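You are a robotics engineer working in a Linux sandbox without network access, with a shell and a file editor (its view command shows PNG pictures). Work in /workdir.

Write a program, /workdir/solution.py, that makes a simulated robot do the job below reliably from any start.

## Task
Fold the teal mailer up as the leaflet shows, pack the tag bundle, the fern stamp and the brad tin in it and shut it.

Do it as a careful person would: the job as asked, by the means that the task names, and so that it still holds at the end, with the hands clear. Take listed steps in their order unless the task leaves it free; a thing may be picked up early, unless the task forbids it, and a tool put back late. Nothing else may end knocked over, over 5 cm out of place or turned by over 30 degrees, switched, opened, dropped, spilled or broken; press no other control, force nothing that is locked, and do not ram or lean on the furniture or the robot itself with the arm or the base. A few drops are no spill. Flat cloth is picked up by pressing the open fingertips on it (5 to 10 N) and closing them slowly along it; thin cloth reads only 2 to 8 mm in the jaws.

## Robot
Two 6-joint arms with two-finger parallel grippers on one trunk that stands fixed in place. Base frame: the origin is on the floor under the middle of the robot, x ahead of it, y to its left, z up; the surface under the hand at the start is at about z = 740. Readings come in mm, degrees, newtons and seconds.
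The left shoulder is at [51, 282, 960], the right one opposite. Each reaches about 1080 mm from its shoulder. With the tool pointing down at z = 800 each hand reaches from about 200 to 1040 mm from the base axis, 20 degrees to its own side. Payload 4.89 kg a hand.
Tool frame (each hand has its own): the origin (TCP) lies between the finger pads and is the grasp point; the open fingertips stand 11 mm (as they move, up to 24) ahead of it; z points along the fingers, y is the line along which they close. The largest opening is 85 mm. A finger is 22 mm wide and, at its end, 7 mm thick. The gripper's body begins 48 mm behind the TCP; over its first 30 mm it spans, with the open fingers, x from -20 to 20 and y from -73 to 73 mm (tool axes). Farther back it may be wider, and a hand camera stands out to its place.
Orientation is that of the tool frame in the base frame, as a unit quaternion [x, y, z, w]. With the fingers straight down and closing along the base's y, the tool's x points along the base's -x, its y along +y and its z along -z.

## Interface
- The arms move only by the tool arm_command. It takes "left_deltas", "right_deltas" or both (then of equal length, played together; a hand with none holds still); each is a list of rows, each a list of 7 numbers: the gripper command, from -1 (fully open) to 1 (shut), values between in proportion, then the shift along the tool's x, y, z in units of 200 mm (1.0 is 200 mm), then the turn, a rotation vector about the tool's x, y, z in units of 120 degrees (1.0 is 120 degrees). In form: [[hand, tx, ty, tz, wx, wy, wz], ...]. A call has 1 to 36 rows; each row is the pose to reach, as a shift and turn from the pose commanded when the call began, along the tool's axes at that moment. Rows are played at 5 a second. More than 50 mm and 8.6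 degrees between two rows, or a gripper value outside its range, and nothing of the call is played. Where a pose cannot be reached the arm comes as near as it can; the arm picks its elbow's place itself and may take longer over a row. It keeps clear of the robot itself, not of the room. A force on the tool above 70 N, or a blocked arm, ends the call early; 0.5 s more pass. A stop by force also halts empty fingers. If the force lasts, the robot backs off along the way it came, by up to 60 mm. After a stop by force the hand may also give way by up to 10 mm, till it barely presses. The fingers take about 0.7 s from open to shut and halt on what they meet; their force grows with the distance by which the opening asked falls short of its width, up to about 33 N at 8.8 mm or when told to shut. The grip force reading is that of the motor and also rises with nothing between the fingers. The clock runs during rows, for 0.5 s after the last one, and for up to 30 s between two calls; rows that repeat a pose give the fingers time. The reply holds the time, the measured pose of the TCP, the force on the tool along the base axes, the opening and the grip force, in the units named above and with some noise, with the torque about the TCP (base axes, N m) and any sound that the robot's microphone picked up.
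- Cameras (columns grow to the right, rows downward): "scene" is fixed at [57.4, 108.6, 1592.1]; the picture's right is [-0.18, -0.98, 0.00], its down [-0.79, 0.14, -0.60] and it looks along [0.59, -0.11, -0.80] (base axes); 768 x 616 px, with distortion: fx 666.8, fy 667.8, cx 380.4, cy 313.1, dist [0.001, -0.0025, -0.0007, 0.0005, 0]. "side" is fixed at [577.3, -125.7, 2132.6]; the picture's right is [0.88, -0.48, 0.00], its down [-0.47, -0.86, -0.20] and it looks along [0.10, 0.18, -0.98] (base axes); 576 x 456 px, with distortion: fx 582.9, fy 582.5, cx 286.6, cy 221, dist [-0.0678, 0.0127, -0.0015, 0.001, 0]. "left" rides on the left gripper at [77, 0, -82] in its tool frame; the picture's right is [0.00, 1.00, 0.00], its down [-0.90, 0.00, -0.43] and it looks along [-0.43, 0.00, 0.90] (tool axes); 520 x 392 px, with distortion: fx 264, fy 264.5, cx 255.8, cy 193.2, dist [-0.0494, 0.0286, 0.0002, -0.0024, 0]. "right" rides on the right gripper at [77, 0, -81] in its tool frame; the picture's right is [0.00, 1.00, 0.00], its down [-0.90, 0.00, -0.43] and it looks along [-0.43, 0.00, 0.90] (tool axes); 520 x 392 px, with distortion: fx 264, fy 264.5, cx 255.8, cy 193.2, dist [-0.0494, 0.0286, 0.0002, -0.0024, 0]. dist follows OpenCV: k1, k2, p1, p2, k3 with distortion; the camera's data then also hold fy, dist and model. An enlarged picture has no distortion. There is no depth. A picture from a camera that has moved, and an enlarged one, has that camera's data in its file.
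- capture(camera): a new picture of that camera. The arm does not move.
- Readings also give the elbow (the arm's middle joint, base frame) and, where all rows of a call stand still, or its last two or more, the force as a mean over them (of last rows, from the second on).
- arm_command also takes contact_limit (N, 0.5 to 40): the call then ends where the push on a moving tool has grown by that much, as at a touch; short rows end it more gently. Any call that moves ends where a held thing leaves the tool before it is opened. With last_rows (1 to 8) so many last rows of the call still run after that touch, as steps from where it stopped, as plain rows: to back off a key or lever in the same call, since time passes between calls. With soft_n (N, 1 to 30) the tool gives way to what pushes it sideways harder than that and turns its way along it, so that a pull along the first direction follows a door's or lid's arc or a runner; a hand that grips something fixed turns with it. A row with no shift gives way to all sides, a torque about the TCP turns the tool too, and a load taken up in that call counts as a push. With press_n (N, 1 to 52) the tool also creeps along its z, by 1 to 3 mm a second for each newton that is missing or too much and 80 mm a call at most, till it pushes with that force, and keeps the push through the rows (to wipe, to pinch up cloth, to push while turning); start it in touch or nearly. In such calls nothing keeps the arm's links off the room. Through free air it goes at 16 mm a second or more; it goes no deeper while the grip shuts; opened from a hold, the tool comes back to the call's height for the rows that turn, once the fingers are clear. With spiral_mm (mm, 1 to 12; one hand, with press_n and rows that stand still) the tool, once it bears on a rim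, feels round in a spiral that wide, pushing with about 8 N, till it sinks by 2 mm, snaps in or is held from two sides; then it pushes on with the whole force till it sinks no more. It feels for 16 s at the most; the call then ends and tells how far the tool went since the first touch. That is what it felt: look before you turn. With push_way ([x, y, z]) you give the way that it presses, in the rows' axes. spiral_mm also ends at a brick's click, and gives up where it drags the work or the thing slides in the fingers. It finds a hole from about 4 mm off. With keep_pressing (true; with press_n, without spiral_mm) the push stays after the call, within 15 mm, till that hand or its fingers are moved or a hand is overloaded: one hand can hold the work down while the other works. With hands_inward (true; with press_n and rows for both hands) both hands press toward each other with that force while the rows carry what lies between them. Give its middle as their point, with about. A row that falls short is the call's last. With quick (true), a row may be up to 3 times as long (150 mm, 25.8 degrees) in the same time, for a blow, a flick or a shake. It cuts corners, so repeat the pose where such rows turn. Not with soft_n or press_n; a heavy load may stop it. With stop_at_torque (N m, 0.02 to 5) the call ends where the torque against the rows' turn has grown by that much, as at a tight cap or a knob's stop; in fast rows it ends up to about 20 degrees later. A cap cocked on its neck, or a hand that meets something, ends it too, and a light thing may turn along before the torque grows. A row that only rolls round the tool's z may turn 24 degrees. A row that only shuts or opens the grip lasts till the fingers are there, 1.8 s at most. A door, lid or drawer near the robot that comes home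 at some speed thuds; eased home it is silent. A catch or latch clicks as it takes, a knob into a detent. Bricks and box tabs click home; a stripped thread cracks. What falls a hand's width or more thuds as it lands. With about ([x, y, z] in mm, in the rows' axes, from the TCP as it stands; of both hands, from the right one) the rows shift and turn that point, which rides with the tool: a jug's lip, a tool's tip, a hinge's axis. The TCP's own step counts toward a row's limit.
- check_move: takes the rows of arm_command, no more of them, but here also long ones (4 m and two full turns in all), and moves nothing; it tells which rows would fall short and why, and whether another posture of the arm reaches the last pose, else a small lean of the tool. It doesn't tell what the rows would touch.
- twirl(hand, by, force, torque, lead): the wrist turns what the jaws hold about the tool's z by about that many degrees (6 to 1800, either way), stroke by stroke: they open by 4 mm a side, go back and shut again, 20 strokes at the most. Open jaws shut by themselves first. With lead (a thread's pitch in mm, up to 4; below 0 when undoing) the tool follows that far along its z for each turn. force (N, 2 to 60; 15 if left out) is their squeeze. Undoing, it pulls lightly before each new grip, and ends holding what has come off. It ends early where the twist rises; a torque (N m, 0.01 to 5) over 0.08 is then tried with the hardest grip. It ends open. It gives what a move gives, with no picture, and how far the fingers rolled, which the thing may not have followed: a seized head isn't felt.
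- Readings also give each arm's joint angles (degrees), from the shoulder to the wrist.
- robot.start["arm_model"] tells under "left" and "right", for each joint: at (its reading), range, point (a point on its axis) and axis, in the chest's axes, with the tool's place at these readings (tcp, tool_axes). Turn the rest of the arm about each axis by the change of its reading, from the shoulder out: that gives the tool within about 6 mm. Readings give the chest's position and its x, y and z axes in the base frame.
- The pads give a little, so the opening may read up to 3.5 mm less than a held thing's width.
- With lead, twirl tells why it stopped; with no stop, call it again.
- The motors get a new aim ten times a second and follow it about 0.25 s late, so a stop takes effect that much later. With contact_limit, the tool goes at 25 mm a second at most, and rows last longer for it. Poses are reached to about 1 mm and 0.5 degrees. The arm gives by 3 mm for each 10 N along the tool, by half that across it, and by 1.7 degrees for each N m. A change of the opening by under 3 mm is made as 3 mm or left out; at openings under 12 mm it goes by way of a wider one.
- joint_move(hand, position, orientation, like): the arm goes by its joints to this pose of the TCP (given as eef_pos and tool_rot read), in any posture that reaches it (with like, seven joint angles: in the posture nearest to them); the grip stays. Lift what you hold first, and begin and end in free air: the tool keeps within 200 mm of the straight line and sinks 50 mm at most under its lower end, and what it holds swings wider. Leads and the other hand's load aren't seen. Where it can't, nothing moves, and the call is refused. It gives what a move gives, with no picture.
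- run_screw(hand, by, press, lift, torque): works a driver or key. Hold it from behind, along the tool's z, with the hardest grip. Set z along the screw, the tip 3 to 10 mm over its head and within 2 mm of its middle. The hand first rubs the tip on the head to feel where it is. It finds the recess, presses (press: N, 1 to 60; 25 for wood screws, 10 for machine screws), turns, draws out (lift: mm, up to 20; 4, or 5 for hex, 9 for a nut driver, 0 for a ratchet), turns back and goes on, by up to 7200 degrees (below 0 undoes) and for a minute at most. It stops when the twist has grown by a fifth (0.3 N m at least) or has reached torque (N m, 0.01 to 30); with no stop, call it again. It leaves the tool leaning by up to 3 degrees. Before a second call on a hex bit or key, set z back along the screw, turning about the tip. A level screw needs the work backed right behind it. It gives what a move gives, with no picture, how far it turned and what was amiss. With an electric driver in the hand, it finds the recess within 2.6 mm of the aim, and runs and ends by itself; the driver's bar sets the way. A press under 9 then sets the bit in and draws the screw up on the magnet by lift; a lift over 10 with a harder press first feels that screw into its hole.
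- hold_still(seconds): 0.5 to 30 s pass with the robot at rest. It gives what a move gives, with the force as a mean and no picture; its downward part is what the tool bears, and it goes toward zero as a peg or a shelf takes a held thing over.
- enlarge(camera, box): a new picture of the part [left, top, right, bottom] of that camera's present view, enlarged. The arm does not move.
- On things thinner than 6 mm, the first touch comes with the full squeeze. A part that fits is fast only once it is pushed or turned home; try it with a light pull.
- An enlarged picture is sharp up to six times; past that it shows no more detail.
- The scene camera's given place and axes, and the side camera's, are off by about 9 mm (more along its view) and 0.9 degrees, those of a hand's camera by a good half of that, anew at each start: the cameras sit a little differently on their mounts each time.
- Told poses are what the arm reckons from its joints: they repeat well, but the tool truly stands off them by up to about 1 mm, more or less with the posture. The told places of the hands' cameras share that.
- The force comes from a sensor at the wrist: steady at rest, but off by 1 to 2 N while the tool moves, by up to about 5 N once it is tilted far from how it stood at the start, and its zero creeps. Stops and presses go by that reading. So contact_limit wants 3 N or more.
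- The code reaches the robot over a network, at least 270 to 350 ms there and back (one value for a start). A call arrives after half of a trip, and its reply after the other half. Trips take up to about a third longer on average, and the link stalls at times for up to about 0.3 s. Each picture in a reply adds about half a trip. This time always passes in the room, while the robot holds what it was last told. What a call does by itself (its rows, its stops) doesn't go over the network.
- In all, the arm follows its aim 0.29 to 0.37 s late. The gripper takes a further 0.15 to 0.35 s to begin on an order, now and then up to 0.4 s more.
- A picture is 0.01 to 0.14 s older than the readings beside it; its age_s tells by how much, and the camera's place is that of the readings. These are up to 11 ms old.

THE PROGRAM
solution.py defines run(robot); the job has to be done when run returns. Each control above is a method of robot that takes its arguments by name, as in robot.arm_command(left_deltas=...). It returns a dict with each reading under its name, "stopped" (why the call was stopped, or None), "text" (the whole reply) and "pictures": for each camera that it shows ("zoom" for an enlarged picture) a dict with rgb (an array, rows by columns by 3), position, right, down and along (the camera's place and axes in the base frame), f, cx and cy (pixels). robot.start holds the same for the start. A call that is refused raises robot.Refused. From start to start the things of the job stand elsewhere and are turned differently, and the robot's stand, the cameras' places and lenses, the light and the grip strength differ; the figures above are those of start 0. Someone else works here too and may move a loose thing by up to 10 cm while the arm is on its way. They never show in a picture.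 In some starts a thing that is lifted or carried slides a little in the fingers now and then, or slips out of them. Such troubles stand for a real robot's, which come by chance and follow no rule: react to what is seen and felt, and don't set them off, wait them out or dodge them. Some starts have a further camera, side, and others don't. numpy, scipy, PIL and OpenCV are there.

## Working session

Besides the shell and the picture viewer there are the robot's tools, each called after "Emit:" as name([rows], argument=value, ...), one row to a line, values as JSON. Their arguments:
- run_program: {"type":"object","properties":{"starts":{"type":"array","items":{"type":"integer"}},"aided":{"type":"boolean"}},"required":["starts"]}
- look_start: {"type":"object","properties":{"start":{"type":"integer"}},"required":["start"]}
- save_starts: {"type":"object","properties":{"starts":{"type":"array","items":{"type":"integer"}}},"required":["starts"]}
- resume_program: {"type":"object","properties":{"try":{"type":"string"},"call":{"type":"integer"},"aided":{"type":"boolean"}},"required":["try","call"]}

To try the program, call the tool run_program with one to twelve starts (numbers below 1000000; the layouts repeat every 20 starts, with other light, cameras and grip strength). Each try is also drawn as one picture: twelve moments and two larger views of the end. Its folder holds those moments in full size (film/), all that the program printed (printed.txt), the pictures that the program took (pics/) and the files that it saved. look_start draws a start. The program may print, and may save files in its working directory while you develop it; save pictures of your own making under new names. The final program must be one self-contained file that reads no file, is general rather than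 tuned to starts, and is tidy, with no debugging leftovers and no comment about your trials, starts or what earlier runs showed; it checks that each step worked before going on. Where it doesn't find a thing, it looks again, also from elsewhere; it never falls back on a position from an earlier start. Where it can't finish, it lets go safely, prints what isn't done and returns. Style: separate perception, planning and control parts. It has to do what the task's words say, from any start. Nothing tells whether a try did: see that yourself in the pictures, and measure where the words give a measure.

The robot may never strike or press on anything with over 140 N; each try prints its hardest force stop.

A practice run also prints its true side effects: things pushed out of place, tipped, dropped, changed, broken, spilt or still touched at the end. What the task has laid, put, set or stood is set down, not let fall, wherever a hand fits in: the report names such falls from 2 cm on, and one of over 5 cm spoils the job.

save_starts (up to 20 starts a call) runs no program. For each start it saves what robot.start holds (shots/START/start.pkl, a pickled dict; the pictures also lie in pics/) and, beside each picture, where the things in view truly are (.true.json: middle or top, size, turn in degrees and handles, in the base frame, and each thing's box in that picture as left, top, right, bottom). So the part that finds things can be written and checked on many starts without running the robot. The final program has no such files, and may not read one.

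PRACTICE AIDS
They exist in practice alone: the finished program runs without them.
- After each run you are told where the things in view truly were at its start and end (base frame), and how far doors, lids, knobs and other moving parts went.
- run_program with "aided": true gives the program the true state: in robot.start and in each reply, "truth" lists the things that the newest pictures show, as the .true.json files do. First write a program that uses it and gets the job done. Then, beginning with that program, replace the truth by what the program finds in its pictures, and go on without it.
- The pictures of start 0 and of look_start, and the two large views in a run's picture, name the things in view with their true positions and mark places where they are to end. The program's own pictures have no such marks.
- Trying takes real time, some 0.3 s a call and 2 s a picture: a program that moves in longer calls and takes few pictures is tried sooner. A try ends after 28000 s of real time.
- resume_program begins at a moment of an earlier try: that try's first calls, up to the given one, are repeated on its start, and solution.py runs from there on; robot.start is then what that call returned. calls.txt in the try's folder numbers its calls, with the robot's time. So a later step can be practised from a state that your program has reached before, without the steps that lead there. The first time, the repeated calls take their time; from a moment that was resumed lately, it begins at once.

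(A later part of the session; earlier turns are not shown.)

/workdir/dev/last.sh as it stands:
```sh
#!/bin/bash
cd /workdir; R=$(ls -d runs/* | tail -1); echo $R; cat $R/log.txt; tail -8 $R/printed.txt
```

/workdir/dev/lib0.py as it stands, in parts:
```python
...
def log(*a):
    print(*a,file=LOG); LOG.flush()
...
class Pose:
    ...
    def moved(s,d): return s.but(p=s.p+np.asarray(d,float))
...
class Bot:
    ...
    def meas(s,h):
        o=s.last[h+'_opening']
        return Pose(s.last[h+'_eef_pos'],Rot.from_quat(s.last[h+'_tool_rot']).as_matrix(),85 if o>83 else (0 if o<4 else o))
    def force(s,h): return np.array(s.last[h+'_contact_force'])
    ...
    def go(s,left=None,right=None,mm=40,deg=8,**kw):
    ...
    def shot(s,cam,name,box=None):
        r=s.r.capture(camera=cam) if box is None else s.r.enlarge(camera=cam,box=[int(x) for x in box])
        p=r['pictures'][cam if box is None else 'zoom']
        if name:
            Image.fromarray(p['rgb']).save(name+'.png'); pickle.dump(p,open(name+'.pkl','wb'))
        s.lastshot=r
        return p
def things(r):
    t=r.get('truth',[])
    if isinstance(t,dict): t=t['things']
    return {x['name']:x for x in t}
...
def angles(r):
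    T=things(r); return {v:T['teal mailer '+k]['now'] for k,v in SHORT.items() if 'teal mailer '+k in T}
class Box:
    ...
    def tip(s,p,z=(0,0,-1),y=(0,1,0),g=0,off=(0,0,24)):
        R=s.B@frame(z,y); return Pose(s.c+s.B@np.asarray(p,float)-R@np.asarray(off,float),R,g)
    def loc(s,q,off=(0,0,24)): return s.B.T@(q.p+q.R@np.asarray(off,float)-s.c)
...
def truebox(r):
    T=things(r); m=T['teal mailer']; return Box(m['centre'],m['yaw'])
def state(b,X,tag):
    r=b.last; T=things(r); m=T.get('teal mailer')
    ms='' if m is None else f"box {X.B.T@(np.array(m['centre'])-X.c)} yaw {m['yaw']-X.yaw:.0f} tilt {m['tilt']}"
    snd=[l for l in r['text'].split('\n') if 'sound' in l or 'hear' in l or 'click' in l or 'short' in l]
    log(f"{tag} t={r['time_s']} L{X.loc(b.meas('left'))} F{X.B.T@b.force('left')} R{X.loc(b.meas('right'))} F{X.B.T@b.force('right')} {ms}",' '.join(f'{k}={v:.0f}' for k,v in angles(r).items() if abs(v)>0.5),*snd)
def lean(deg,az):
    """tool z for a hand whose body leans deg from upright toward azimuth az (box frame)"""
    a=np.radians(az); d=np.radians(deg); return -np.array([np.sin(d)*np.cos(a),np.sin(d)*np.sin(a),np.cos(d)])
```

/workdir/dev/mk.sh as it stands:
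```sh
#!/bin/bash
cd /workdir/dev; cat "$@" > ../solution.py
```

```bash
/workdir/dev/last.sh
```

```text
runs/006_start0
above t=2.8 L[-49.4  14.5 100.2] F[-0.1 -0.1  0. ] R[  40.1 -133.6  100.2] F[ 0.1 -0.1 -0.1] box [0. 0. 1.] yaw 0 tilt 0 
low t=4.4 L[-49.7  14.9  15.3] F[-0.2  0.3  0.1] R[  40.  -133.8    9.8] F[0.1 0.2 0.1] box [0. 0. 1.] yaw 0 tilt 0 
STOP stopped in row 7 (left hand): the force on the tool changed by as much as was asked; the commanded pose now lies on the row's line, as far along as the tool got
touch t=6.7 L[-50.   14.9   7.6] F[0.1 0.6 1.7] R[  40.1 -133.8   10. ] F[-0.1 -0.1  0. ] box [0. 0. 1.] yaw 0 tilt 0 
time_s: 6.7
left_eef_pos: [502.8, 289.0, 769.3]
left_tool_rot: [0.417, 0.883, -0.151, 0.157]
left_contact_force: [0.5, 0.3, 1.7]
left_moment: [0.02, 0.08, 0.0]
left_opening: 0.0
left_grasp_force: 27.0
left_joint angles: [-14.2, 22.0, 0.0, 139.2, 164.2, 65.1, -64.2]
left_elbow: [215.9, 452.1, 1354.0]
right_eef_pos: [453.2, 113.9, 774.0]
right_tool_rot: [-0.35, 0.937, 0.0, 0.002]
right_contact_force: [-0.1, 0.0, 0.0]
right_moment: [0.01, -0.04, 0.01]
right_opening: 0.0
right_grasp_force: 25.2
right_joint angles: [42.0, 39.1, 0.0, 95.2, 134.5, 90.1, 1.0]
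right_elbow: [255.0, -234.9, 1290.0]
left joints allow a turn about the tool's z of: [110.0, -240.0]
chest position: [0.2, -0.2, 960.0]
chest axes: [[1.0, 0.0, 0.0], [0.0, 1.0, 0.0], [0.0, 0.0, 1.0]]
stopped in row 7 (left hand): the force on the tool changed by as much as was asked; the commanded pose now lies on the row's line, as far along as the tool got
press t=8.3 L[-50.   14.8   7.2] F[-0.1 -1.1  7.7] R[  40.  -133.9   10.1] F[-0.2 -0.2 -0.1] box [0. 0. 1.] yaw 0 tilt 0 
STOP stopped in row 8 (right hand): the force on the tool changed by as much as was asked; the commanded pose now lies on the row's line, as far along as the tool got
touch t=10.8 L[-50.   14.9   7.6] F[0.5 0.4 1.7] R[  40.1 -134.3   -0.8] F[-0.4 -0.3  0.6] box [0. 0. 1.] yaw 0 tilt 0 
free t=12.3 L[-50.   14.9   7.6] F[0.4 0.  1.7] R[  40.1 -133.2    0.3] F[-0.3 -0.1  0.1] box [0. 0. 1.] yaw 0 tilt 0 
edge t=15.5 L[-50.2  15.    7.6] F[-0.2  1.2  1.7] R[  40.  -122.6    0.6] F[ 0.1 -1.1 -0.3] box [-0.4  5.6  1. ] yaw 2 tilt 0 
a0 t=17.5 L[-50.2  15.    7.6] F[0.  0.6 1.7] R[  39.9 -122.4    0.6] F[-0.1 -1.  -0.5] box [-0.4  5.6  1. ] yaw 2 tilt 0 
a3 t=19.1 L[-50.2  14.8   7.6] F[-0.2  0.3  1.8] R[  40.1 -122.1    4.3] F[ 0.1  0.  -0.2] box [-0.4  5.6  1. ] yaw 2 tilt 0 
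a6 t=20.8 L[-50.2  14.8   7.6] F[-0.4  0.3  1.7] R[  39.4 -121.6    7. ] F[-0.2 -0.4 -0.5] box [-0.4  5.6  1. ] yaw 2 tilt 0 
a10 t=22.3 L[-50.2  14.8   7.6] F[-0.2  0.2  1.7] R[  40.3 -121.1   12.4] F[-0.   0.1 -0.5] box [-0.4  5.6  1. ] yaw 2 tilt 0 
a15 t=24.1 L[-50.2  14.8   7.6] F[-0.1  0.2  1.8] R[  40.4 -119.6   17.6] F[-0.1 -0.   0. ] box [-0.4  5.6  1. ] yaw 2 tilt 0 
a20 t=25.8 L[-50.2  14.8   7.6] F[-0.1 -0.1  1.7] R[  39.9 -118.4   23.7] F[-0.3 -0.3 -0.2] box [-0.4  5.6  1. ] yaw 2 tilt 0 
a30 t=27.7 L[-50.2  14.8   7.6] F[-0.2  0.2  1.5] R[  40.2 -113.3   34. ] F[-0.1 -0.2 -0.4] box [-0.4  5.6  1. ] yaw 2 tilt 0 
a40 t=29.8 L[-50.2  14.8   7.6] F[-0.3  0.3  1.5] R[  39.7 -106.6   43.9] F[-0.1 -0.  -0.4] box [-0.4  5.6  1. ] yaw 2 tilt 0 
a50 t=31.7 L[-50.2  14.8   7.6] F[0.1 0.1 1.7] R[ 40.  -98.5  51.7] F[-0.2  0.1  0. ] box [-0.4  5.6  1. ] yaw 2 tilt 0 
a60 t=33.7 L[-50.2  14.8   7.6] F[0.2 0.2 1.8] R[ 40.1 -89.   58.6] F[-0.3 -0.2 -0.4] box [-0.4  5.6  1. ] yaw 2 tilt 0 
```

```bash
cd /workdir/dev; cat > e3.py <<'EOF'
def run(robot):
    b=Bot(robot); X=truebox(robot.start)
    zl=lean(25,160)
    hold=lambda h:X.tip([-50,15,h],zl,[0,1,0])
    pr=lambda v,h:X.tip([0+25,v,h],[0,0,-1],[-1,0,0])
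    b.go(left=hold(100),right=pr(-118-16,100)); state(b,X,'above')
    b.go(left=hold(10),right=pr(-118-16,10)); state(b,X,'low')
    b.go(right=pr(-118-16,-5),contact_limit=4,mm=2); state(b,X,'touch')
    z=X.loc(b.meas('right'))[2]
    b.go(right=[pr(-118-16,z+1.5)]*3); state(b,X,'free')
    b.go(left=[hold(8)]*6,press_n=25,keep_pressing=True,push_way=list(b.cmd['left'].R.T@[0,0,-1])); state(b,X,'press')
    log(b.last['text'].split('chest axes')[1])
    b.go(right=pr(-118-5,z+1.5),contact_limit=4,mm=1); state(b,X,'edge')
    v=X.loc(b.meas('right'))[1]
    b.shot('scene',None)
    for a in [0,3,6,10,15,20,30,40,50,60]:
        t=np.radians(a)
        b.go(right=[pr(v+0.5+67*(1-np.cos(t)),z+1.5+67*np.sin(t))]*3,mm=5); state(b,X,f'a{a}')
    b.shot('scene','s1')
EOF
./mk.sh lib0.py e3.py
```

```text
(no output)
```

Emit:
run_program(starts=[0], aided=true)

```text
start 0: the program ran to its end; ended at 32 s after 18 calls; force stops 0; side effects: swap box is still touched; picture: runs/007_start0/film.png
truly, at the start (base frame, mm): teal mailer middle [528.0, 232.0, 741.0], turned -49.0 degrees; tag bundle middle [777.0, -167.0, 748.0], turned -110.0 degrees; teal mailer inside top [531.0, 234.0, 743.0], turned -49.0 degrees; fern stamp middle [681.0, -19.0, 748.0], turned -99.0 degrees; brad tin middle [754.0, -53.0, 748.0], turned -142.0 degrees; teal mailer back wall middle [592.0, 287.0, 741.0], turned to -0.0 degrees (shut 90.0, open 0.0); teal mailer right back ear middle [661.0, 205.0, 741.0], turned to 0.0 degrees (shut 90.0, open 0.0); teal mailer left back ear middle [521.0, 368.0, 741.0], turned to 0.0 degrees (shut 90.0, open 0.0); teal mailer front wall middle [464.0, 177.0, 741.0], turned to 0.0 degrees (shut 90.0, open 0.0); teal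 mailer right outer wall middle [607.0, 139.0, 741.0], turned to -0.0 degrees (shut 90.0, open 0.0); teal mailer left outer wall middle [448.0, 324.0, 741.0], turned to -0.0 degrees (shut 90.0, open 0.0); teal mailer lid middle [656.0, 342.0, 741.0], turned to -0.0 degrees (shut 90.0, open 0.0); teal mailer right front ear middle [534.0, 96.0, 741.0], turned to -0.0 degrees (shut 90.0, open 0.0); teal mailer right wall top middle [631.0, 111.0, 741.0], turned to -0.0 degrees (shut 90.0, open 0.0); teal mailer left front ear middle [394.0, 259.0, 741.0], turned to -0.0 degrees (shut 90.0, open 0.0); teal mailer right lid wing middle [721.0, 264.0, 741.0], turned to 0.0 degrees (shut 90.0, open 0.0)
truly, at the end (base frame, mm): teal mailer middle [528.0, 232.0, 741.0], turned -49.0 degrees; tag bundle middle [777.0, -167.0, 748.0], turned -110.0 degrees; teal mailer inside top [531.0, 235.0, 743.0], turned -49.0 degrees; fern stamp middle [681.0, -19.0, 748.0], turned -99.0 degrees; brad tin middle [754.0, -53.0, 748.0], turned -142.0 degrees; teal mailer left outer wall middle [449.0, 325.0, 741.0], turned to 0.0 degrees (shut 90.0, open 0.0); teal mailer left back ear middle [522.0, 368.0, 742.0], turned to 0.0 degrees (shut 90.0, open 0.0); teal mailer front wall middle [464.0, 177.0, 742.0], turned to 1.2 degrees (shut 90.0, open 0.0); teal mailer back wall middle [593.0, 288.0, 741.0], turned to 0.0 degrees (shut 90.0, open 0.0); teal mailer left wall top middle [425.0, 353.0, 742.0], turned to -0.0 degrees (shut 90.0, open 0.0); teal mailer left front ear middle [395.0, 259.0, 742.0], turned to 0.0 degrees (shut 90.0, open 0.0); teal mailer right front ear middle [535.0, 96.0, 742.0], turned to -0.0 degrees (shut 90.0, open 0.0); teal mailer left inner wall middle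 [401.0, 380.0, 742.0], turned to -0.0 degrees (shut 90.0, open 0.0); teal mailer left lid wing middle [590.0, 419.0, 742.0], turned to 0.0 degrees (shut 90.0, open 0.0); teal mailer right outer wall middle [608.0, 140.0, 742.0], turned to 0.0 degrees (shut 90.0, open 0.0); teal mailer lid middle [656.0, 342.0, 742.0], turned to -0.0 degrees (shut 90.0, open 0.0)
truly, parts that move: teal mailer back wall turns from 90 (shut) to 0 (open) degrees: -0 at the start, -0 to -0 on the way, 0 at the end; teal mailer right back ear turns from 90 (shut) to 0 (open) degrees: 0 at the start, 0 to 0 on the way, 0 at the end; teal mailer left back ear turns from 90 (shut) to 0 (open) degrees: 0 at the start, 0 to 0 on the way, 0 at the end; teal mailer front wall turns from 90 (shut) to 0 (open) degrees: 0 at the start, 0 to 1.2 on the way, 1.2 at the end; teal mailer right outer wall turns from 90 (shut) to 0 (open) degrees: -0 at the start, -0 to -0 on the way, 0 at the end; teal mailer left outer wall turns from 90 (shut) to 0 (open) degrees: -0 at the start, -0 to -0 on the way, 0 at the end; teal mailer lid turns from 90 (shut) to 0 (open) degrees: -0 at the start, -0 to -0 on the way, -0 at the end; teal mailer right front ear turns from 90 (shut) to 0 (open) degrees: -0 at the start, -0 to -0 on the way, -0 at the end
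```

```bash
/workdir/dev/last.sh
```

```text
runs/007_start0
above t=3.0 L[-49.6  15.  100.4] F[ 0.  -0.1 -0.1] R[  24.8 -133.3   99.8] F[ 0.3  0.2 -0.1] box [0. 0. 1.] yaw 0 tilt 0 
low t=4.5 L[-49.9  15.   10. ] F[-0.2  0.2  0.1] R[  25.2 -134.     9.7] F[-0.1 -0.1 -0.2] box [0. 0. 1.] yaw 0 tilt 0 
STOP stopped in row 8 (right hand): the force on the tool changed by as much as was asked; the commanded pose now lies on the row's line, as far along as the tool got
touch t=7.0 L[-49.9  14.9  10. ] F[-0.4  0.2  0.3] R[  25.2 -134.    -0.8] F[ 0.2 -0.3  0.5] box [0. 0. 1.] yaw 0 tilt 0 
free t=8.6 L[-49.9  14.9  10. ] F[-0.3  0.3  0.5] R[  24.6 -133.4    0.2] F[ 0.2 -0.3 -0.2] box [0. 0. 1.] yaw 0 tilt 0 
press t=10.7 L[-49.9  15.1   6.8] F[-1.7 -5.3 26. ] R[  24.3 -134.2    0.7] F[ 0.2 -0.1  0. ] box [0. 0. 1.] yaw 0 tilt 0 
: [[1.0, 0.0, 0.0005], [0.0, 1.0, 0.0003], [-0.0005, -0.0003, 1.0]]
STOP stopped in row 8 (right hand): the force on the tool changed by as much as was asked; the commanded pose now lies on the row's line, as far along as the tool got
edge t=13.1 L[-49.9  15.2   6.8] F[-1.4 -4.9 25.1] R[  24.5 -129.5    0.8] F[-0.1 -0.1 -0.4] box [0. 0. 1.] yaw 0 tilt 0 
a0 t=15.2 L[-49.9  15.3   6.8] F[-1.9 -4.6 25.9] R[  25.5 -129.3    1.2] F[-0.3 -0.1  0.1] box [0. 0. 1.] yaw 0 tilt 0 
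a3 t=16.8 L[-49.9  15.3   6.8] F[-1.5 -4.6 25.9] R[  25.  -128.3    4.1] F[-0.2  0.1 -0.4] box [0. 0. 1.] yaw 0 tilt 0 F=1
a6 t=18.4 L[-49.9  15.3   6.8] F[-1.8 -4.4 25.8] R[  24.7 -128.5    7.7] F[-0.1 -0.3 -0.2] box [0. 0. 1.] yaw 0 tilt 0 F=1
a10 t=20.0 L[-49.9  15.3   6.8] F[-1.5 -4.4 25.6] R[  24.9 -127.5   12.3] F[-0.2  0.3 -0.1] box [0. 0. 1.] yaw 0 tilt 0 F=1
a15 t=21.8 L[-49.9  15.3   6.8] F[-1.8 -4.4 25.8] R[  25.  -126.6   18.1] F[-0.2 -0.1 -0.1] box [0. 0. 1.] yaw 0 tilt 0 F=1
a20 t=23.5 L[-49.9  15.3   6.8] F[-1.6 -4.4 25.6] R[  25.1 -124.7   23.5] F[-0.1 -0.4 -0.5] box [0. 0. 1.] yaw 0 tilt 0 F=1
a30 t=25.4 L[-49.8  15.4   6.8] F[-1.4 -4.2 25.5] R[  25.  -120.1   34.3] F[-0.3 -0.3 -0.4] box [0. 0. 1.] yaw 0 tilt 0 F=1
a40 t=27.4 L[-49.8  15.4   6.8] F[-1.4 -3.9 25.8] R[  24.9 -113.1   44. ] F[-0.2 -0.5 -0.2] box [0. 0. 1.] yaw 0 tilt 0 F=1
a50 t=29.4 L[-49.9  15.5   6.8] F[-1.8 -4.2 25.9] R[  24.8 -104.6   52.5] F[-0.1 -0.3 -0.5] box [0. 0. 1.] yaw 0 tilt 0 F=1
a60 t=31.3 L[-49.8  15.6   6.8] F[-1.3 -3.9 25.2] R[ 24.5 -95.4  58.9] F[ 0.1 -0.1  0. ] box [0. 0. 1.] yaw 0 tilt 0 F=1
```

```bash
cd /workdir/dev; cat > e3.py <<'EOF'
def run(robot):
    b=Bot(robot); X=truebox(robot.start)
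    zl=lean(25,160)
    hold=lambda h:X.tip([-50,15,h],zl,[0,1,0])
    pr=lambda v,h:X.tip([0+25,v,h],[0,0,-1],[-1,0,0])
    b.go(left=hold(100),right=pr(-118-16,100)); 
    b.go(left=hold(10),right=pr(-118-16,10)); 
    b.go(right=pr(-118-16,-5),contact_limit=4,mm=2); 
    z=X.loc(b.meas('right'))[2]
    b.go(right=[pr(-118-16,z+1.2)]*3); 
    b.go(left=[hold(8)]*6,press_n=25,keep_pressing=True,push_way=list(b.cmd['left'].R.T@[0,0,-1])); state(b,X,'press')
    b.go(right=pr(-118-5,z+1.2),contact_limit=4,mm=1); state(b,X,'edge')
    v=X.loc(b.meas('right'))[1]
    b.shot('scene',None)
    for a in [0,3,6,10,15,20,30,40,50,60]:
        t=np.radians(a)
        b.go(right=[pr(v+2+67*(1-np.cos(t)),z+1.2+67*np.sin(t))]*3,mm=5); state(b,X,f'a{a}')
    b.shot('scene','s1')
    for v,h in [(-80,50),(-70,45),(-62,45),(-75,45),(-90,45),(-110,45),(-62,45),(-50,45),(-70,45),(-90,45),(-50,45),(-35,45),(-60,45),(-90,45)]:
        b.go(right=[pr(v,h)]*3,mm=8); state(b,X,f'push')
EOF
./mk.sh lib0.py e3.py
```

```text
(no output)
```

Emit:
run_program(starts=[0], aided=true)

```text
start 0: the program ran to its end; ended at 60 s after 32 calls; force stops 0; side effects: swap box is still touched; picture: runs/008_start0/film.png
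truly, at the start (base frame, mm): teal mailer middle [528.0, 232.0, 741.0], turned -49.0 degrees; tag bundle middle [777.0, -167.0, 748.0], turned -110.0 degrees; teal mailer inside top [531.0, 234.0, 743.0], turned -49.0 degrees; fern stamp middle [681.0, -19.0, 748.0], turned -99.0 degrees; brad tin middle [754.0, -53.0, 748.0], turned -142.0 degrees; teal mailer back wall middle [592.0, 287.0, 741.0], turned to -0.0 degrees (shut 90.0, open 0.0); teal mailer right back ear middle [661.0, 205.0, 741.0], turned to 0.0 degrees (shut 90.0, open 0.0); teal mailer left back ear middle [521.0, 368.0, 741.0], turned to 0.0 degrees (shut 90.0, open 0.0); teal mailer front wall middle [464.0, 177.0, 741.0], turned to 0.0 degrees (shut 90.0, open 0.0); teal mailer right outer wall middle [607.0, 139.0, 741.0], turned to -0.0 degrees (shut 90.0, open 0.0); teal mailer left outer wall middle [448.0, 324.0, 741.0], turned to -0.0 degrees (shut 90.0, open 0.0); teal mailer lid middle [656.0, 342.0, 741.0], turned to -0.0 degrees (shut 90.0, open 0.0); teal mailer right front ear middle [534.0, 96.0, 741.0], turned to -0.0 degrees (shut 90.0, open 0.0); teal mailer right wall top middle [631.0, 111.0, 741.0], turned to -0.0 degrees (shut 90.0, open 0.0); teal mailer left front ear middle [394.0, 259.0, 741.0], turned to -0.0 degrees (shut 90.0, open 0.0); teal mailer right lid wing middle [721.0, 264.0, 741.0], turned to 0.0 degrees (shut 90.0, open 0.0)
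truly, at the end (base frame, mm): teal mailer middle [529.0, 232.0, 741.0], turned -49.0 degrees; tag bundle middle [777.0, -167.0, 748.0], turned -110.0 degrees; teal mailer inside top [532.0, 235.0, 743.0], turned -49.0 degrees; fern stamp middle [681.0, -19.0, 748.0], turned -99.0 degrees; brad tin middle [754.0, -53.0, 748.0], turned -142.0 degrees; teal mailer left outer wall middle [449.0, 325.0, 742.0], turned to 0.1 degrees (shut 90.0, open 0.0); teal mailer front wall middle [465.0, 177.0, 742.0], turned to 0.8 degrees (shut 90.0, open 0.0); teal mailer left back ear middle [522.0, 368.0, 742.0], turned to 0.1 degrees (shut 90.0, open 0.0); teal mailer back wall middle [593.0, 288.0, 741.0], turned to 0.0 degrees (shut 90.0, open 0.0); teal mailer left wall top middle [425.0, 353.0, 742.0], turned to -0.0 degrees (shut 90.0, open 0.0); teal mailer right front ear middle [536.0, 96.0, 742.0], turned to -0.0 degrees (shut 90.0, open 0.0); teal mailer left front ear middle [395.0, 259.0, 742.0], turned to 0.0 degrees (shut 90.0, open 0.0); teal mailer left inner wall middle [402.0, 380.0, 742.0], turned to -0.0 degrees (shut 90.0, open 0.0); teal mailer right outer wall middle [608.0, 140.0, 742.0], turned to -0.0 degrees (shut 90.0, open 0.0); teal mailer left lid wing middle [590.0, 419.0, 741.0], turned to 0.0 degrees (shut 90.0, open 0.0); teal mailer lid middle [656.0, 342.0, 742.0], turned to -0.0 degrees (shut 90.0, open 0.0)
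truly, parts that move: teal mailer back wall turns from 90 (shut) to 0 (open) degrees: -0 at the start, -0 to -0 on the way, 0 at the end; teal mailer right back ear turns from 90 (shut) to 0 (open) degrees: 0 at the start, 0 to 0 on the way, 0 at the end; teal mailer left back ear turns from 90 (shut) to 0 (open) degrees: 0 at the start, 0 to 0.1 on the way, 0.1 at the end; teal mailer front wall turns from 90 (shut) to 0 (open) degrees: 0 at the start, 0 to 1.8 on the way, 0.8 at the end; teal mailer right outer wall turns from 90 (shut) to 0 (open) degrees: -0 at the start, -0 to -0 on the way, -0 at the end; teal mailer left outer wall turns from 90 (shut) to 0 (open) degrees: -0 at the start, -0 to 0.1 on the way, 0.1 at the end; teal mailer lid turns from 90 (shut) to 0 (open) degrees: -0 at the start, -0 to -0 on the way, -0 at the end; teal mailer right front ear turns from 90 (shut) to 0 (open) degrees: -0 at the start, -0 to -0 on the way, -0 at the end
```

```bash
/workdir/dev/last.sh
```

```text
runs/008_start0
STOP stopped in row 8 (right hand): the force on the tool changed by as much as was asked; the commanded pose now lies on the row's line, as far along as the tool got
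press t=10.7 L[-50.3  14.4   6.6] F[-1.4 -4.8 25.9] R[  25.3 -134.7    0.6] F[-0.1 -0.   0.2] box [0. 0. 1.] yaw 0 tilt 0 
STOP stopped in row 8 (right hand): the force on the tool changed by as much as was asked; the commanded pose now lies on the row's line, as far along as the tool got
edge t=13.2 L[-50.3  14.6   6.6] F[-1.5 -4.2 26.3] R[  24.9 -129.6    0.8] F[-0.3 -0.4 -0.2] box [0. 0. 1.] yaw 0 tilt 0 
a0 t=15.3 L[-50.3  14.7   6.6] F[-1.7 -4.5 25.9] R[  25.  -129.     0.1] F[-0.3 -4.6  1.5] box [0. 0. 1.] yaw 0 tilt 0 
a3 t=16.9 L[-50.3  14.7   6.6] F[-1.8 -4.4 26. ] R[  25.2 -129.     2. ] F[ 1.5 -3.7 -0.8] box [0. 0. 1.] yaw 0 tilt 0 F=2
a6 t=18.4 L[-50.3  14.8   6.6] F[-1.2 -4.  26. ] R[  25.6 -126.9    6.8] F[-0.1 -0.4 -0.1] box [0. 0. 1.] yaw 0 tilt 0 F=1
a10 t=20.1 L[-50.3  14.8   6.6] F[-1.3 -3.6 25.9] R[  25.4 -126.1   11.7] F[ 0.1  0.2 -0.3] box [0. 0. 1.] yaw 0 tilt 0 F=1
a15 t=21.8 L[-50.2  14.9   6.6] F[-1.4 -3.6 25.7] R[  24.6 -124.9   17. ] F[-0.1 -0.3 -0.3] box [0. 0. 1.] yaw 0 tilt 0 F=1
a20 t=23.6 L[-50.2  14.9   6.6] F[-1.4 -3.8 26. ] R[  25.3 -123.3   22.7] F[-0.3 -0.2 -0.3] box [0. 0. 1.] yaw 0 tilt 0 F=1
a30 t=25.5 L[-50.2  14.9   6.6] F[-1.7 -3.8 25.8] R[  24.7 -118.3   34.2] F[-0.1 -0.1 -0.1] box [0. 0. 1.] yaw 0 tilt 0 F=1
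a40 t=27.5 L[-50.2  14.9   6.6] F[-1.4 -4.1 26. ] R[  25.2 -111.1   43.3] F[-0.1 -0.2 -0.3] box [0. 0. 1.] yaw 0 tilt 0 F=1
a50 t=29.4 L[-50.2  14.9   6.6] F[-1.5 -3.9 25.7] R[  25.6 -102.9   51.2] F[-0.  -0.4 -0.3] box [0. 0. 1.] yaw 0 tilt 0 F=1
a60 t=31.4 L[-50.2  15.    6.6] F[-1.2 -3.5 25.8] R[ 25.1 -93.2  57.9] F[ 0.2 -0.1 -0.3] box [0.7 0.8 1. ] yaw 0 tilt 0 F=1
push t=34.1 L[-50.2  15.    6.6] F[-1.3 -3.2 25.9] R[ 25.1 -79.3  49.4] F[-0.  -0.4  0.1] box [0.7 0.8 1. ] yaw 0 tilt 0 F=1
push t=35.8 L[-50.2  15.    6.6] F[-1.2 -3.6 25.6] R[ 24.9 -69.1  44.3] F[-0.  -0.4  0. ] box [0.7 0.8 1. ] yaw 0 tilt 0 F=1
push t=37.4 L[-50.2  15.    6.6] F[-1.3 -3.3 25.6] R[ 24.9 -61.8  44.7] F[-0.2 -0.4 -0.4] box [0.7 0.8 1. ] yaw 0 tilt 0 F=1
push t=39.1 L[-50.2  15.    6.6] F[-1.2 -3.6 25.6] R[ 25.2 -74.4  44.4] F[-0.   0.1 -0.1] box [0.7 0.8 1. ] yaw 0 tilt 0 F=1
push t=40.8 L[-50.2  15.    6.7] F[-1.5 -3.2 25.6] R[ 24.6 -89.3  45.1] F[ 0.1  0.1 -0.4] box [0.7 0.8 1. ] yaw 0 tilt 0 F=1
push t=42.8 L[-50.2  15.    6.7] F[-1.4 -3.4 25.6] R[  24.8 -109.    44.7] F[-0.1 -0.2 -0.1] box [0.7 0.8 1. ] yaw 0 tilt 0 F=1
push t=45.3 L[-50.2  15.    6.7] F[-1.2 -3.6 25.5] R[ 24.7 -61.6  44.1] F[-0.5 -0.5 -0.1] box [0.7 0.8 1. ] yaw 0 tilt 0 F=1
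push t=47.1 L[-50.2  15.    6.7] F[-1.2 -3.1 25.6] R[ 24.8 -49.6  44.7] F[-0.1 -0.2 -0.5] box [0.7 0.8 1. ] yaw 0 tilt 0 F=1
push t=49.0 L[-50.2  15.    6.7] F[-1.1 -3.1 25.5] R[ 24.7 -69.2  44.6] F[-0.2  0.1  0.1] box [0.7 0.8 1. ] yaw 0 tilt 0 F=1
push t=51.1 L[-50.2  15.    6.7] F[-1.  -3.1 25.8] R[ 24.4 -89.6  44.3] F[-0.2  0.4 -0.2] box [0.7 0.8 1. ] yaw 0 tilt 0 F=1
push t=53.4 L[-50.1  15.    6.7] F[-1.1 -3.3 25.3] R[ 24.5 -50.1  44.5] F[-0.  -0.4  0.1] box [0.7 0.8 1. ] yaw 0 tilt 0 F=1
push t=55.2 L[-50.1  15.1   6.7] F[-1.  -3.  25.7] R[ 24.2 -34.6  44.6] F[-0.3 -0.7 -0.6] box [0.7 0.8 1. ] yaw 0 tilt 0 F=1
push t=57.4 L[-50.1  15.1   6.7] F[-0.9 -2.9 25.5] R[ 24.4 -59.6  44.3] F[-0.2  0.1 -0.1] box [0.7 0.8 1. ] yaw 0 tilt 0 F=1
push t=59.5 L[-50.2  15.1   6.7] F[-1.2 -2.8 25.6] R[ 24.5 -89.3  44.3] F[-0.2 -0.2 -0.2] box [0.7 0.8 1. ] yaw 0 tilt 0 F=1
```

```bash
cd /workdir/dev; cat > e4.py <<'EOF'
def run(robot):
    b=Bot(robot); X=truebox(robot.start)
    zl=lean(25,160)
    hold=lambda h:X.tip([-50,15,h],zl,[0,1,0])
    pr=lambda v,h:X.tip([25,v,h],[0,0,-1],[-1,0,0])
    b.go(left=hold(100),right=pr(-118-16,100)); 
    b.go(left=hold(10),right=pr(-118-16,10)); 
    b.go(left=[hold(8)]*6,press_n=25,keep_pressing=True,push_way=list(b.cmd['left'].R.T@[0,0,-1])); state(b,X,'press')
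    b.shot('scene',None)
    # name, z axis, y axis, opening, leading edge in the tool frame
    V=[('side',lean(0,270),[-1,0,0],0,(-11,0,24)),
       ('inner6',lean(6,270),[0,1,0],85,(0,-42.5,11)),
       ('outer',lean(0,270),[0,1,0],0,(0,7,24)),
       ('inner15',lean(15,270),[0,1,0],85,(0,-42.5,11))]
    for name,z,y,g,off in V:
      R=X.tip([0,0,0],z,y).R
      if name=='side' and (X.B.T@R[:,0])[1]>0: off=(11,0,24)
      P=lambda v,h:X.tip([28,v,h],z,y,g,off)
      b.go(right=[P(-125,40),P(-125,8)])
      b.go(right=P(-125,-5),contact_limit=4,mm=2); z0=X.loc(b.meas('right'),off)[2]
      for intf in (2,5):
        b.go(right=[P(-125,z0+0.7)]*2)
        b.go(right=P(-112,z0+0.7),contact_limit=4,mm=1); v=X.loc(b.meas('right'),off)[1]
        log(name,intf,'z0',z0,'v',v)
        b.go(right=[P(v+intf,z0+0.7)]*2); state(b,X,'  push')
        arc=[P(v+intf+67*(1-np.cos(t)),z0+0.7+67*np.sin(t)) for t in np.radians(np.arange(2,21,2))]
        b.go(right=arc); state(b,X,'  lifted')
        b.go(right=[P(-135,25)]*2); state(b,X,'  let go')
        if angles(b.last).get('F',0)>1.5:
            b.go(right=[P(-135,50),P(-100,50),P(-108,5),P(-108,3.5),P(-108,3.5),P(-108,12)],mm=20); state(b,X,'  flat')
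        b.go(right=[P(-125,12),P(-125,5)])
EOF
./mk.sh lib0.py e4.py
```

```text
(no output)
```

Emit:
run_program(starts=[0], aided=true)

```text
start 0: the program ran to its end; ended at 116 s after 60 calls; force stops 0; side effects: swap box is still touched; picture: runs/009_start0/film.png
truly, at the start (base frame, mm): teal mailer middle [528.0, 232.0, 741.0], turned -49.0 degrees; tag bundle middle [777.0, -167.0, 748.0], turned -110.0 degrees; teal mailer inside top [531.0, 234.0, 743.0], turned -49.0 degrees; fern stamp middle [681.0, -19.0, 748.0], turned -99.0 degrees; brad tin middle [754.0, -53.0, 748.0], turned -142.0 degrees; teal mailer back wall middle [592.0, 287.0, 741.0], turned to -0.0 degrees (shut 90.0, open 0.0); teal mailer right back ear middle [661.0, 205.0, 741.0], turned to 0.0 degrees (shut 90.0, open 0.0); teal mailer left back ear middle [521.0, 368.0, 741.0], turned to 0.0 degrees (shut 90.0, open 0.0); teal mailer front wall middle [464.0, 177.0, 741.0], turned to 0.0 degrees (shut 90.0, open 0.0); teal mailer right outer wall middle [607.0, 139.0, 741.0], turned to -0.0 degrees (shut 90.0, open 0.0); teal mailer left outer wall middle [448.0, 324.0, 741.0], turned to -0.0 degrees (shut 90.0, open 0.0); teal mailer lid middle [656.0, 342.0, 741.0], turned to -0.0 degrees (shut 90.0, open 0.0); teal mailer right front ear middle [534.0, 96.0, 741.0], turned to -0.0 degrees (shut 90.0, open 0.0); teal mailer right wall top middle [631.0, 111.0, 741.0], turned to -0.0 degrees (shut 90.0, open 0.0); teal mailer left front ear middle [394.0, 259.0, 741.0], turned to -0.0 degrees (shut 90.0, open 0.0); teal mailer right lid wing middle [721.0, 264.0, 741.0], turned to 0.0 degrees (shut 90.0, open 0.0)
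truly, at the end (base frame, mm): teal mailer middle [531.0, 234.0, 741.0], turned -48.0 degrees; tag bundle middle [777.0, -167.0, 748.0], turned -110.0 degrees; teal mailer inside top [534.0, 236.0, 743.0], turned -48.0 degrees; fern stamp middle [681.0, -19.0, 748.0], turned -99.0 degrees; brad tin middle [754.0, -53.0, 748.0], turned -142.0 degrees; teal mailer front wall middle [468.0, 177.0, 742.0], turned to 0.0 degrees (shut 90.0, open 0.0); teal mailer left outer wall middle [449.0, 324.0, 742.0], turned to 0.1 degrees (shut 90.0, open 0.0); teal mailer left back ear middle [521.0, 370.0, 742.0], turned to 0.1 degrees (shut 90.0, open 0.0); teal mailer right front ear middle [541.0, 98.0, 742.0], turned to -0.0 degrees (shut 90.0, open 0.0); teal mailer back wall middle [594.0, 291.0, 741.0], turned to 0.0 degrees (shut 90.0, open 0.0); teal mailer left wall top middle [425.0, 352.0, 742.0], turned to -0.0 degrees (shut 90.0, open 0.0); teal mailer left front ear middle [397.0, 258.0, 742.0], turned to 0.0 degrees (shut 90.0, open 0.0); teal mailer right outer wall middle [613.0, 143.0, 742.0], turned to 0.1 degrees (shut 90.0, open 0.0); teal mailer left inner wall middle [400.0, 378.0, 742.0], turned to -0.0 degrees (shut 90.0, open 0.0); teal mailer left lid wing middle [588.0, 422.0, 742.0], turned to 0.0 degrees (shut 90.0, open 0.0); teal mailer right wall top middle [637.0, 116.0, 742.0], turned to -0.0 degrees (shut 90.0, open 0.0)
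truly, parts that move: teal mailer back wall turns from 90 (shut) to 0 (open) degrees: -0 at the start, -0 to -0 on the way, 0 at the end; teal mailer right back ear turns from 90 (shut) to 0 (open) degrees: 0 at the start, 0 to 0 on the way, 0 at the end; teal mailer left back ear turns from 90 (shut) to 0 (open) degrees: 0 at the start, 0 to 0.1 on the way, 0.1 at the end; teal mailer front wall turns from 90 (shut) to 0 (open) degrees: 0 at the start, 0 to 0.4 on the way, 0 at the end; teal mailer right outer wall turns from 90 (shut) to 0 (open) degrees: -0 at the start, -0 to 0.2 on the way, 0.1 at the end; teal mailer left outer wall turns from 90 (shut) to 0 (open) degrees: -0 at the start, -0 to 0.1 on the way, 0.1 at the end; teal mailer lid turns from 90 (shut) to 0 (open) degrees: -0 at the start, -0 to -0 on the way, -0 at the end; teal mailer right front ear turns from 90 (shut) to 0 (open) degrees: -0 at the start, -0 to -0 on the way, -0 at the end
```

```bash
/workdir/dev/last.sh | grep -v STOP | sed 's/ L\[[^]]*\]//'
```

```text
runs/009_start0
press t=6.7 F[-2.2 -4.7 26.5] R[  25.2 -134.5   10.2] F[ 0.1  0.1 -0.1] box [0. 0. 1.] yaw 0 tilt 0 
side 2 z0 -0.7922722303406999 v -118.29842479464878
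  push t=16.5 F[-1.7 -3.5 25.6] R[  28.2 -128.7   -0.7] F[ 0.4 -5.1  1. ] box [0.7 0.8 1. ] yaw 0 tilt 0 
  lifted t=19.5 F[-1.6 -3.1 25.7] R[  28.2 -122.7   22.7] F[-0.3 -0.  -0.2] box [0.7 0.8 1. ] yaw 0 tilt 0 
  let go t=20.8 F[-1.5 -3.2 26. ] R[  27.9 -145.4   24.8] F[ 0.   0.  -0.4] box [0.7 0.8 1. ] yaw 0 tilt 0 
side 5 z0 -0.7922722303406999 v -117.33690057126809
  push t=27.8 F[-1.6 -1.  24.9] R[  28.7 -126.6   -0.6] F[ 2.4 -8.8  1.9] box [0.6 2.2 1. ] yaw 1 tilt 0 
  lifted t=30.8 F[-1.4 -0.9 24.9] R[  28.4 -118.7   22.7] F[ 0.   0.  -0.3] box [0.5 3.6 1. ] yaw 1 tilt 0 
  let go t=32.4 F[-1.3 -1.2 25.2] R[  28.1 -145.3   24.9] F[-0.1 -0.2  0.1] box [0.5 3.6 1. ] yaw 1 tilt 0 
inner6 2 z0 -0.4443717356067509 v -113.78641083513627
  push t=45.8 F[-1.6 -1.  25. ] R[ 27.7 -68.4  -7. ] F[-1.1 -2.5  2.9] box [0.5 3.6 1. ] yaw 1 tilt 0 
  lifted t=48.7 F[-1.3 -1.2 25. ] R[ 28.1 -63.5  14.3] F[-0.4  0.1 -0.4] box [0.5 3.6 1. ] yaw 1 tilt 0 
  let go t=50.1 F[-1.3 -1.1 25.2] R[ 28.  -91.6  15.6] F[-0.4  0.5 -0.4] box [0.5 3.6 1. ] yaw 1 tilt 0 
inner6 5 z0 -0.4443717356067509 v -114.0196804481857
  push t=57.7 F[-1.2 -0.6 24.6] R[ 28.2 -66.3  -6.8] F[-0.2 -3.8  6.1] box [0.5 3.6 1. ] yaw 1 tilt 0 
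  lifted t=60.6 F[-1.  -1.1 24.6] R[ 28.2 -61.3  13.5] F[-0.3 -0.  -0.5] box [0.5 3.6 1. ] yaw 1 tilt 0 
  let go t=62.0 F[-1.4 -0.8 24.7] R[ 28.3 -91.4  15.5] F[-0.4  0.6 -0.5] box [0.5 3.6 1. ] yaw 1 tilt 0 
outer 2 z0 -0.9613647325351167 v -112.29527461612085
  push t=74.4 F[-0.9 -0.6 24.6] R[  27.9 -118.1    1.2] F[-0.4 -3.8  6.8] box [0.5 3.6 1. ] yaw 1 tilt 0 
  lifted t=77.4 F[-0.6 -0.7 24.8] R[  28.3 -113.5   21.4] F[-0.4  0.1 -0.3] box [0.5 3.6 1. ] yaw 1 tilt 0 
  let go t=78.8 F[-0.7  1.6 24. ] R[  28.3 -141.9   23.2] F[-0.4  0.5  0.2] box [0.5 3.6 1. ] yaw 1 tilt 0 
outer 5 z0 -0.9613647325351167 v -123.10449512085918
  push t=84.5 F[-0.8  2.  24.1] R[  27.8 -126.5   -0.9] F[ 0.4 -2.6  3.9] box [0.5 3.6 1. ] yaw 1 tilt 0 
  lifted t=87.4 F[-0.6  2.1 23.6] R[  28.4 -121.3   22.1] F[-0.2  0.2 -0.4] box [0.5 3.6 1. ] yaw 1 tilt 0 
  let go t=88.8 F[-0.3  1.8 24.2] R[  27.7 -143.    24.1] F[-0.1  0.5 -0.1] box [0.5 3.6 1. ] yaw 1 tilt 0 
inner15 2 z0 0.46752995268047925 v -112.6068358655994
  push t=100.4 F[-0.4  2.2 23.4] R[ 28.1 -67.4   0.4] F[-0.  -3.4  4.9] box [0.5 3.6 1. ] yaw 1 tilt 0 
  lifted t=103.3 F[-0.4  1.8 24.6] R[ 27.2 -61.6  20.9] F[-0.6  0.4 -0.9] box [0.5 3.6 1. ] yaw 1 tilt 0 
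  let go t=104.7 F[-0.5  1.9 24. ] R[ 27.5 -90.2  22.2] F[-0.8  0.7 -0.9] box [0.5 3.6 1. ] yaw 1 tilt 0 
inner15 5 z0 0.46752995268047925 v -123.61673327857308
  push t=110.5 F[-0.7  1.9 24.1] R[ 28.  -73.8  -0.9] F[-0.5  0.4 -1. ] box [0.5 3.6 1. ] yaw 1 tilt 0 
  lifted t=113.4 F[-0.8  1.9 24.3] R[ 28.3 -69.7  21.5] F[-0.6  0.4 -0.8] box [0.5 3.6 1. ] yaw 1 tilt 0 
  let go t=114.8 F[-0.3  1.5 24.2] R[ 27.8 -90.3  22.9] F[-0.6  1.  -0.6] box [0.5 3.6 1. ] yaw 1 tilt 0 
```

```bash
cd /workdir/dev; cat > e5.py <<'EOF'
def run(robot):
    b=Bot(robot); X=truebox(robot.start)
    zl=lean(25,160)
    hold=lambda h:X.tip([-50,15,h],zl,[0,1,0])
    pr=lambda v,h:X.tip([25,v,h],[0,0,-1],[-1,0,0])
    b.go(left=hold(100),right=pr(-118-16,100)); 
    b.go(left=hold(10),right=pr(-118-16,10)); 
    b.go(left=[hold(8)]*6,press_n=25,keep_pressing=True,push_way=list(b.cmd['left'].R.T@[0,0,-1])); state(b,X,'press')
    b.shot('scene',None)
    V=[('side',lean(0,270),[-1,0,0],0,(-11,0,24)),
       ('outer',lean(0,270),[0,1,0],0,(0,7,24)),
       ('inner6',lean(6,270),[0,1,0],85,(0,-42.5,11))]
    for name,z,y,g,off in V:
      P=lambda v,h:X.tip([28,v,h],z,y,g,off)
      b.go(right=[P(-125,40),P(-125,8)])
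      for v in [-123,-120,-119,-118,-117,-116,-115,-114,-112,-108]:
        b.go(right=[P(v,5),P(v,5),P(v,3),P(v,1),P(v,-1),P(v,-2),P(v,-2),P(v,-2)])
        log(name,v,X.loc(b.meas('right'),off),X.B.T@b.force('right'),np.array(things(b.last)['teal mailer']['centre']))
        b.go(right=[b.cmd['right'].moved([0,0,7])])
EOF
./mk.sh lib0.py e5.py
```

```text
(no output)
```

Emit:
run_program(starts=[0], aided=true)

```text
start 0: the program ran to its end; ended at 126 s after 67 calls; force stops 0; side effects: swap box is still touched; swap box front is still touched; picture: runs/010_start0/film.png
truly, at the start (base frame, mm): teal mailer middle [528.0, 232.0, 741.0], turned -49.0 degrees; tag bundle middle [777.0, -167.0, 748.0], turned -110.0 degrees; teal mailer inside top [531.0, 234.0, 743.0], turned -49.0 degrees; fern stamp middle [681.0, -19.0, 748.0], turned -99.0 degrees; brad tin middle [754.0, -53.0, 748.0], turned -142.0 degrees; teal mailer back wall middle [592.0, 287.0, 741.0], turned to -0.0 degrees (shut 90.0, open 0.0); teal mailer right back ear middle [661.0, 205.0, 741.0], turned to 0.0 degrees (shut 90.0, open 0.0); teal mailer left back ear middle [521.0, 368.0, 741.0], turned to 0.0 degrees (shut 90.0, open 0.0); teal mailer front wall middle [464.0, 177.0, 741.0], turned to 0.0 degrees (shut 90.0, open 0.0); teal mailer right outer wall middle [607.0, 139.0, 741.0], turned to -0.0 degrees (shut 90.0, open 0.0); teal mailer left outer wall middle [448.0, 324.0, 741.0], turned to -0.0 degrees (shut 90.0, open 0.0); teal mailer lid middle [656.0, 342.0, 741.0], turned to -0.0 degrees (shut 90.0, open 0.0); teal mailer right front ear middle [534.0, 96.0, 741.0], turned to -0.0 degrees (shut 90.0, open 0.0); teal mailer right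 wall top middle [631.0, 111.0, 741.0], turned to -0.0 degrees (shut 90.0, open 0.0); teal mailer left front ear middle [394.0, 259.0, 741.0], turned to -0.0 degrees (shut 90.0, open 0.0); teal mailer right lid wing middle [721.0, 264.0, 741.0], turned to 0.0 degrees (shut 90.0, open 0.0)
truly, at the end (base frame, mm): teal mailer middle [532.0, 236.0, 741.0], turned -48.0 degrees; tag bundle middle [777.0, -167.0, 748.0], turned -110.0 degrees; teal mailer inside top [535.0, 238.0, 743.0], turned -48.0 degrees; fern stamp middle [681.0, -19.0, 748.0], turned -99.0 degrees; brad tin middle [754.0, -53.0, 748.0], turned -142.0 degrees; teal mailer front wall middle [469.0, 179.0, 744.0], turned to 3.7 degrees (shut 90.0, open 0.0); teal mailer left outer wall middle [450.0, 326.0, 741.0], turned to 0.0 degrees (shut 90.0, open 0.0); teal mailer right front ear middle [543.0, 100.0, 744.0], turned to -0.0 degrees (shut 90.0, open 0.0); teal mailer left back ear middle [521.0, 372.0, 742.0], turned to 0.1 degrees (shut 90.0, open 0.0); teal mailer back wall middle [595.0, 293.0, 741.0], turned to 0.0 degrees (shut 90.0, open 0.0); teal mailer left wall top middle [425.0, 353.0, 742.0], turned to -0.0 degrees (shut 90.0, open 0.0); teal mailer left front ear middle [398.0, 259.0, 744.0], turned to 0.0 degrees (shut 90.0, open 0.0); teal mailer right outer wall middle [614.0, 146.0, 742.0], turned to 0.1 degrees (shut 90.0, open 0.0); teal mailer left inner wall middle [401.0, 380.0, 742.0], turned to -0.0 degrees (shut 90.0, open 0.0); teal mailer right wall top middle [639.0, 118.0, 742.0], turned to -0.0 degrees (shut 90.0, open 0.0); teal mailer left lid wing middle [588.0, 424.0, 742.0], turned to 0.0 degrees (shut 90.0, open 0.0)
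truly, parts that move: teal mailer back wall turns from 90 (shut) to 0 (open) degrees: -0 at the start, -0 to -0 on the way, 0 at the end; teal mailer right back ear turns from 90 (shut) to 0 (open) degrees: 0 at the start, 0 to 0 on the way, 0 at the end; teal mailer left back ear turns from 90 (shut) to 0 (open) degrees: 0 at the start, 0 to 0.1 on the way, 0.1 at the end; teal mailer front wall turns from 90 (shut) to 0 (open) degrees: 0 at the start, 0 to 4 on the way, 3.7 at the end; teal mailer right outer wall turns from 90 (shut) to 0 (open) degrees: -0 at the start, -0 to 0.1 on the way, 0.1 at the end; teal mailer left outer wall turns from 90 (shut) to 0 (open) degrees: -0 at the start, -0 to 0.1 on the way, 0 at the end; teal mailer lid turns from 90 (shut) to 0 (open) degrees: -0 at the start, -0 to -0 on the way, -0 at the end; teal mailer right front ear turns from 90 (shut) to 0 (open) degrees: -0 at the start, -0 to -0 on the way, -0 at the end
```

```bash
/workdir/dev/last.sh | grep -v STOP | sed 's/ L\[[^]]*\]//'
```

```text
runs/010_start0
press t=6.7 F[-2.2 -4.7 26.5] R[  25.2 -134.5   10.2] F[ 0.1  0.1 -0.1] box [0. 0. 1.] yaw 0 tilt 0 
side -123 [  28.2 -122.7   -0.9] [0.4 0.5 2.5] [528. 232. 741.]
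side -120 [  28.  -119.9   -1. ] [0.  0.8 1.8] [528. 232. 741.]
side -119 [  28.1 -118.7   -1. ] [0.5 0.9 2.3] [528. 232. 741.]
side -118 [  27.7 -118.3   -0.9] [ 0.  -2.1  3.4] [528. 232. 741.]
side -117 [  27.8 -116.8    1.9] [ 0.6 -1.8  8.1] [528. 232. 741.]
side -116 [  28.1 -116.     2. ] [ 0.1 -1.4  8.1] [528. 232. 741.]
side -115 [  27.7 -115.1    2. ] [-1.4 -3.9  9.1] [528. 232. 741.]
side -114 [  27.8 -113.6    2. ] [ 0.5 -2.3  8.4] [528. 232. 741.]
side -112 [  27.9 -112.4    2. ] [-1.5 -4.1  9. ] [528. 232. 741.]
side -108 [  28.5 -108.2    1.9] [ 1.8 -4.3  9.2] [528. 232. 741.]
outer -123 [  27.7 -123.    -0.9] [-1.3 -1.2  4.4] [528. 232. 741.]
outer -120 [  27.6 -120.    -0.8] [0.  1.4 2.6] [528. 232. 741.]
outer -119 [  27.9 -118.1   -0.6] [0.1 0.3 4. ] [528. 232. 741.]
outer -118 [  28.5 -117.6   -0.9] [ 0.8 -0.7  2.8] [528. 232. 741.]
outer -117 [  27.4 -116.7   -0.8] [ 0.  -1.1  4.3] [529. 232. 741.]
outer -116 [  27.8 -115.5    0.8] [ 0.5 -1.2  6.4] [529. 232. 741.]
outer -115 [  27.6 -114.2    1.4] [ 0.5 -1.9  7.3] [529. 232. 741.]
outer -114 [  27.7 -113.6    1.4] [-1.4 -3.7  7.6] [529. 232. 741.]
outer -112 [  28.1 -111.7    1.7] [ 0.6 -1.6  7.9] [529. 232. 741.]
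outer -108 [  27.3 -107.3    2. ] [ 0.7 -1.7  7.4] [529. 232. 741.]
inner6 -123 [  27.6 -122.6   -0.4] [0.  0.  3.1] [529. 232. 741.]
inner6 -120 [  27.7 -119.1   -0.6] [-0.5  0.7  3.1] [529. 232. 741.]
inner6 -119 [  27.9 -118.4   -0.4] [-0.   0.3  2.8] [529. 232. 741.]
inner6 -118 [  27.4 -117.3   -0.5] [-1.7 -0.5  3. ] [529. 232. 741.]
inner6 -117 [  28.3 -117.5   -0.4] [-0.3 -0.2  2.7] [529. 232. 741.]
inner6 -116 [  28.1 -116.7   -0.6] [-0.5 -4.6  3.1] [529. 232. 741.]
inner6 -115 [  28.6 -116.3   -0.6] [ 1.  -6.5  2.8] [529. 233. 741.]
inner6 -114 [  28.9 -115.9   -0.4] [ 1.3 -6.7  2.5] [529. 233. 741.]
inner6 -112 [  29.3 -114.5   -0.7] [ 2.8 -8.7  2.9] [530. 233. 741.]
inner6 -108 [  30.8 -111.2   -0.5] [  6.5 -14.2   3.8] [532. 236. 741.]
```

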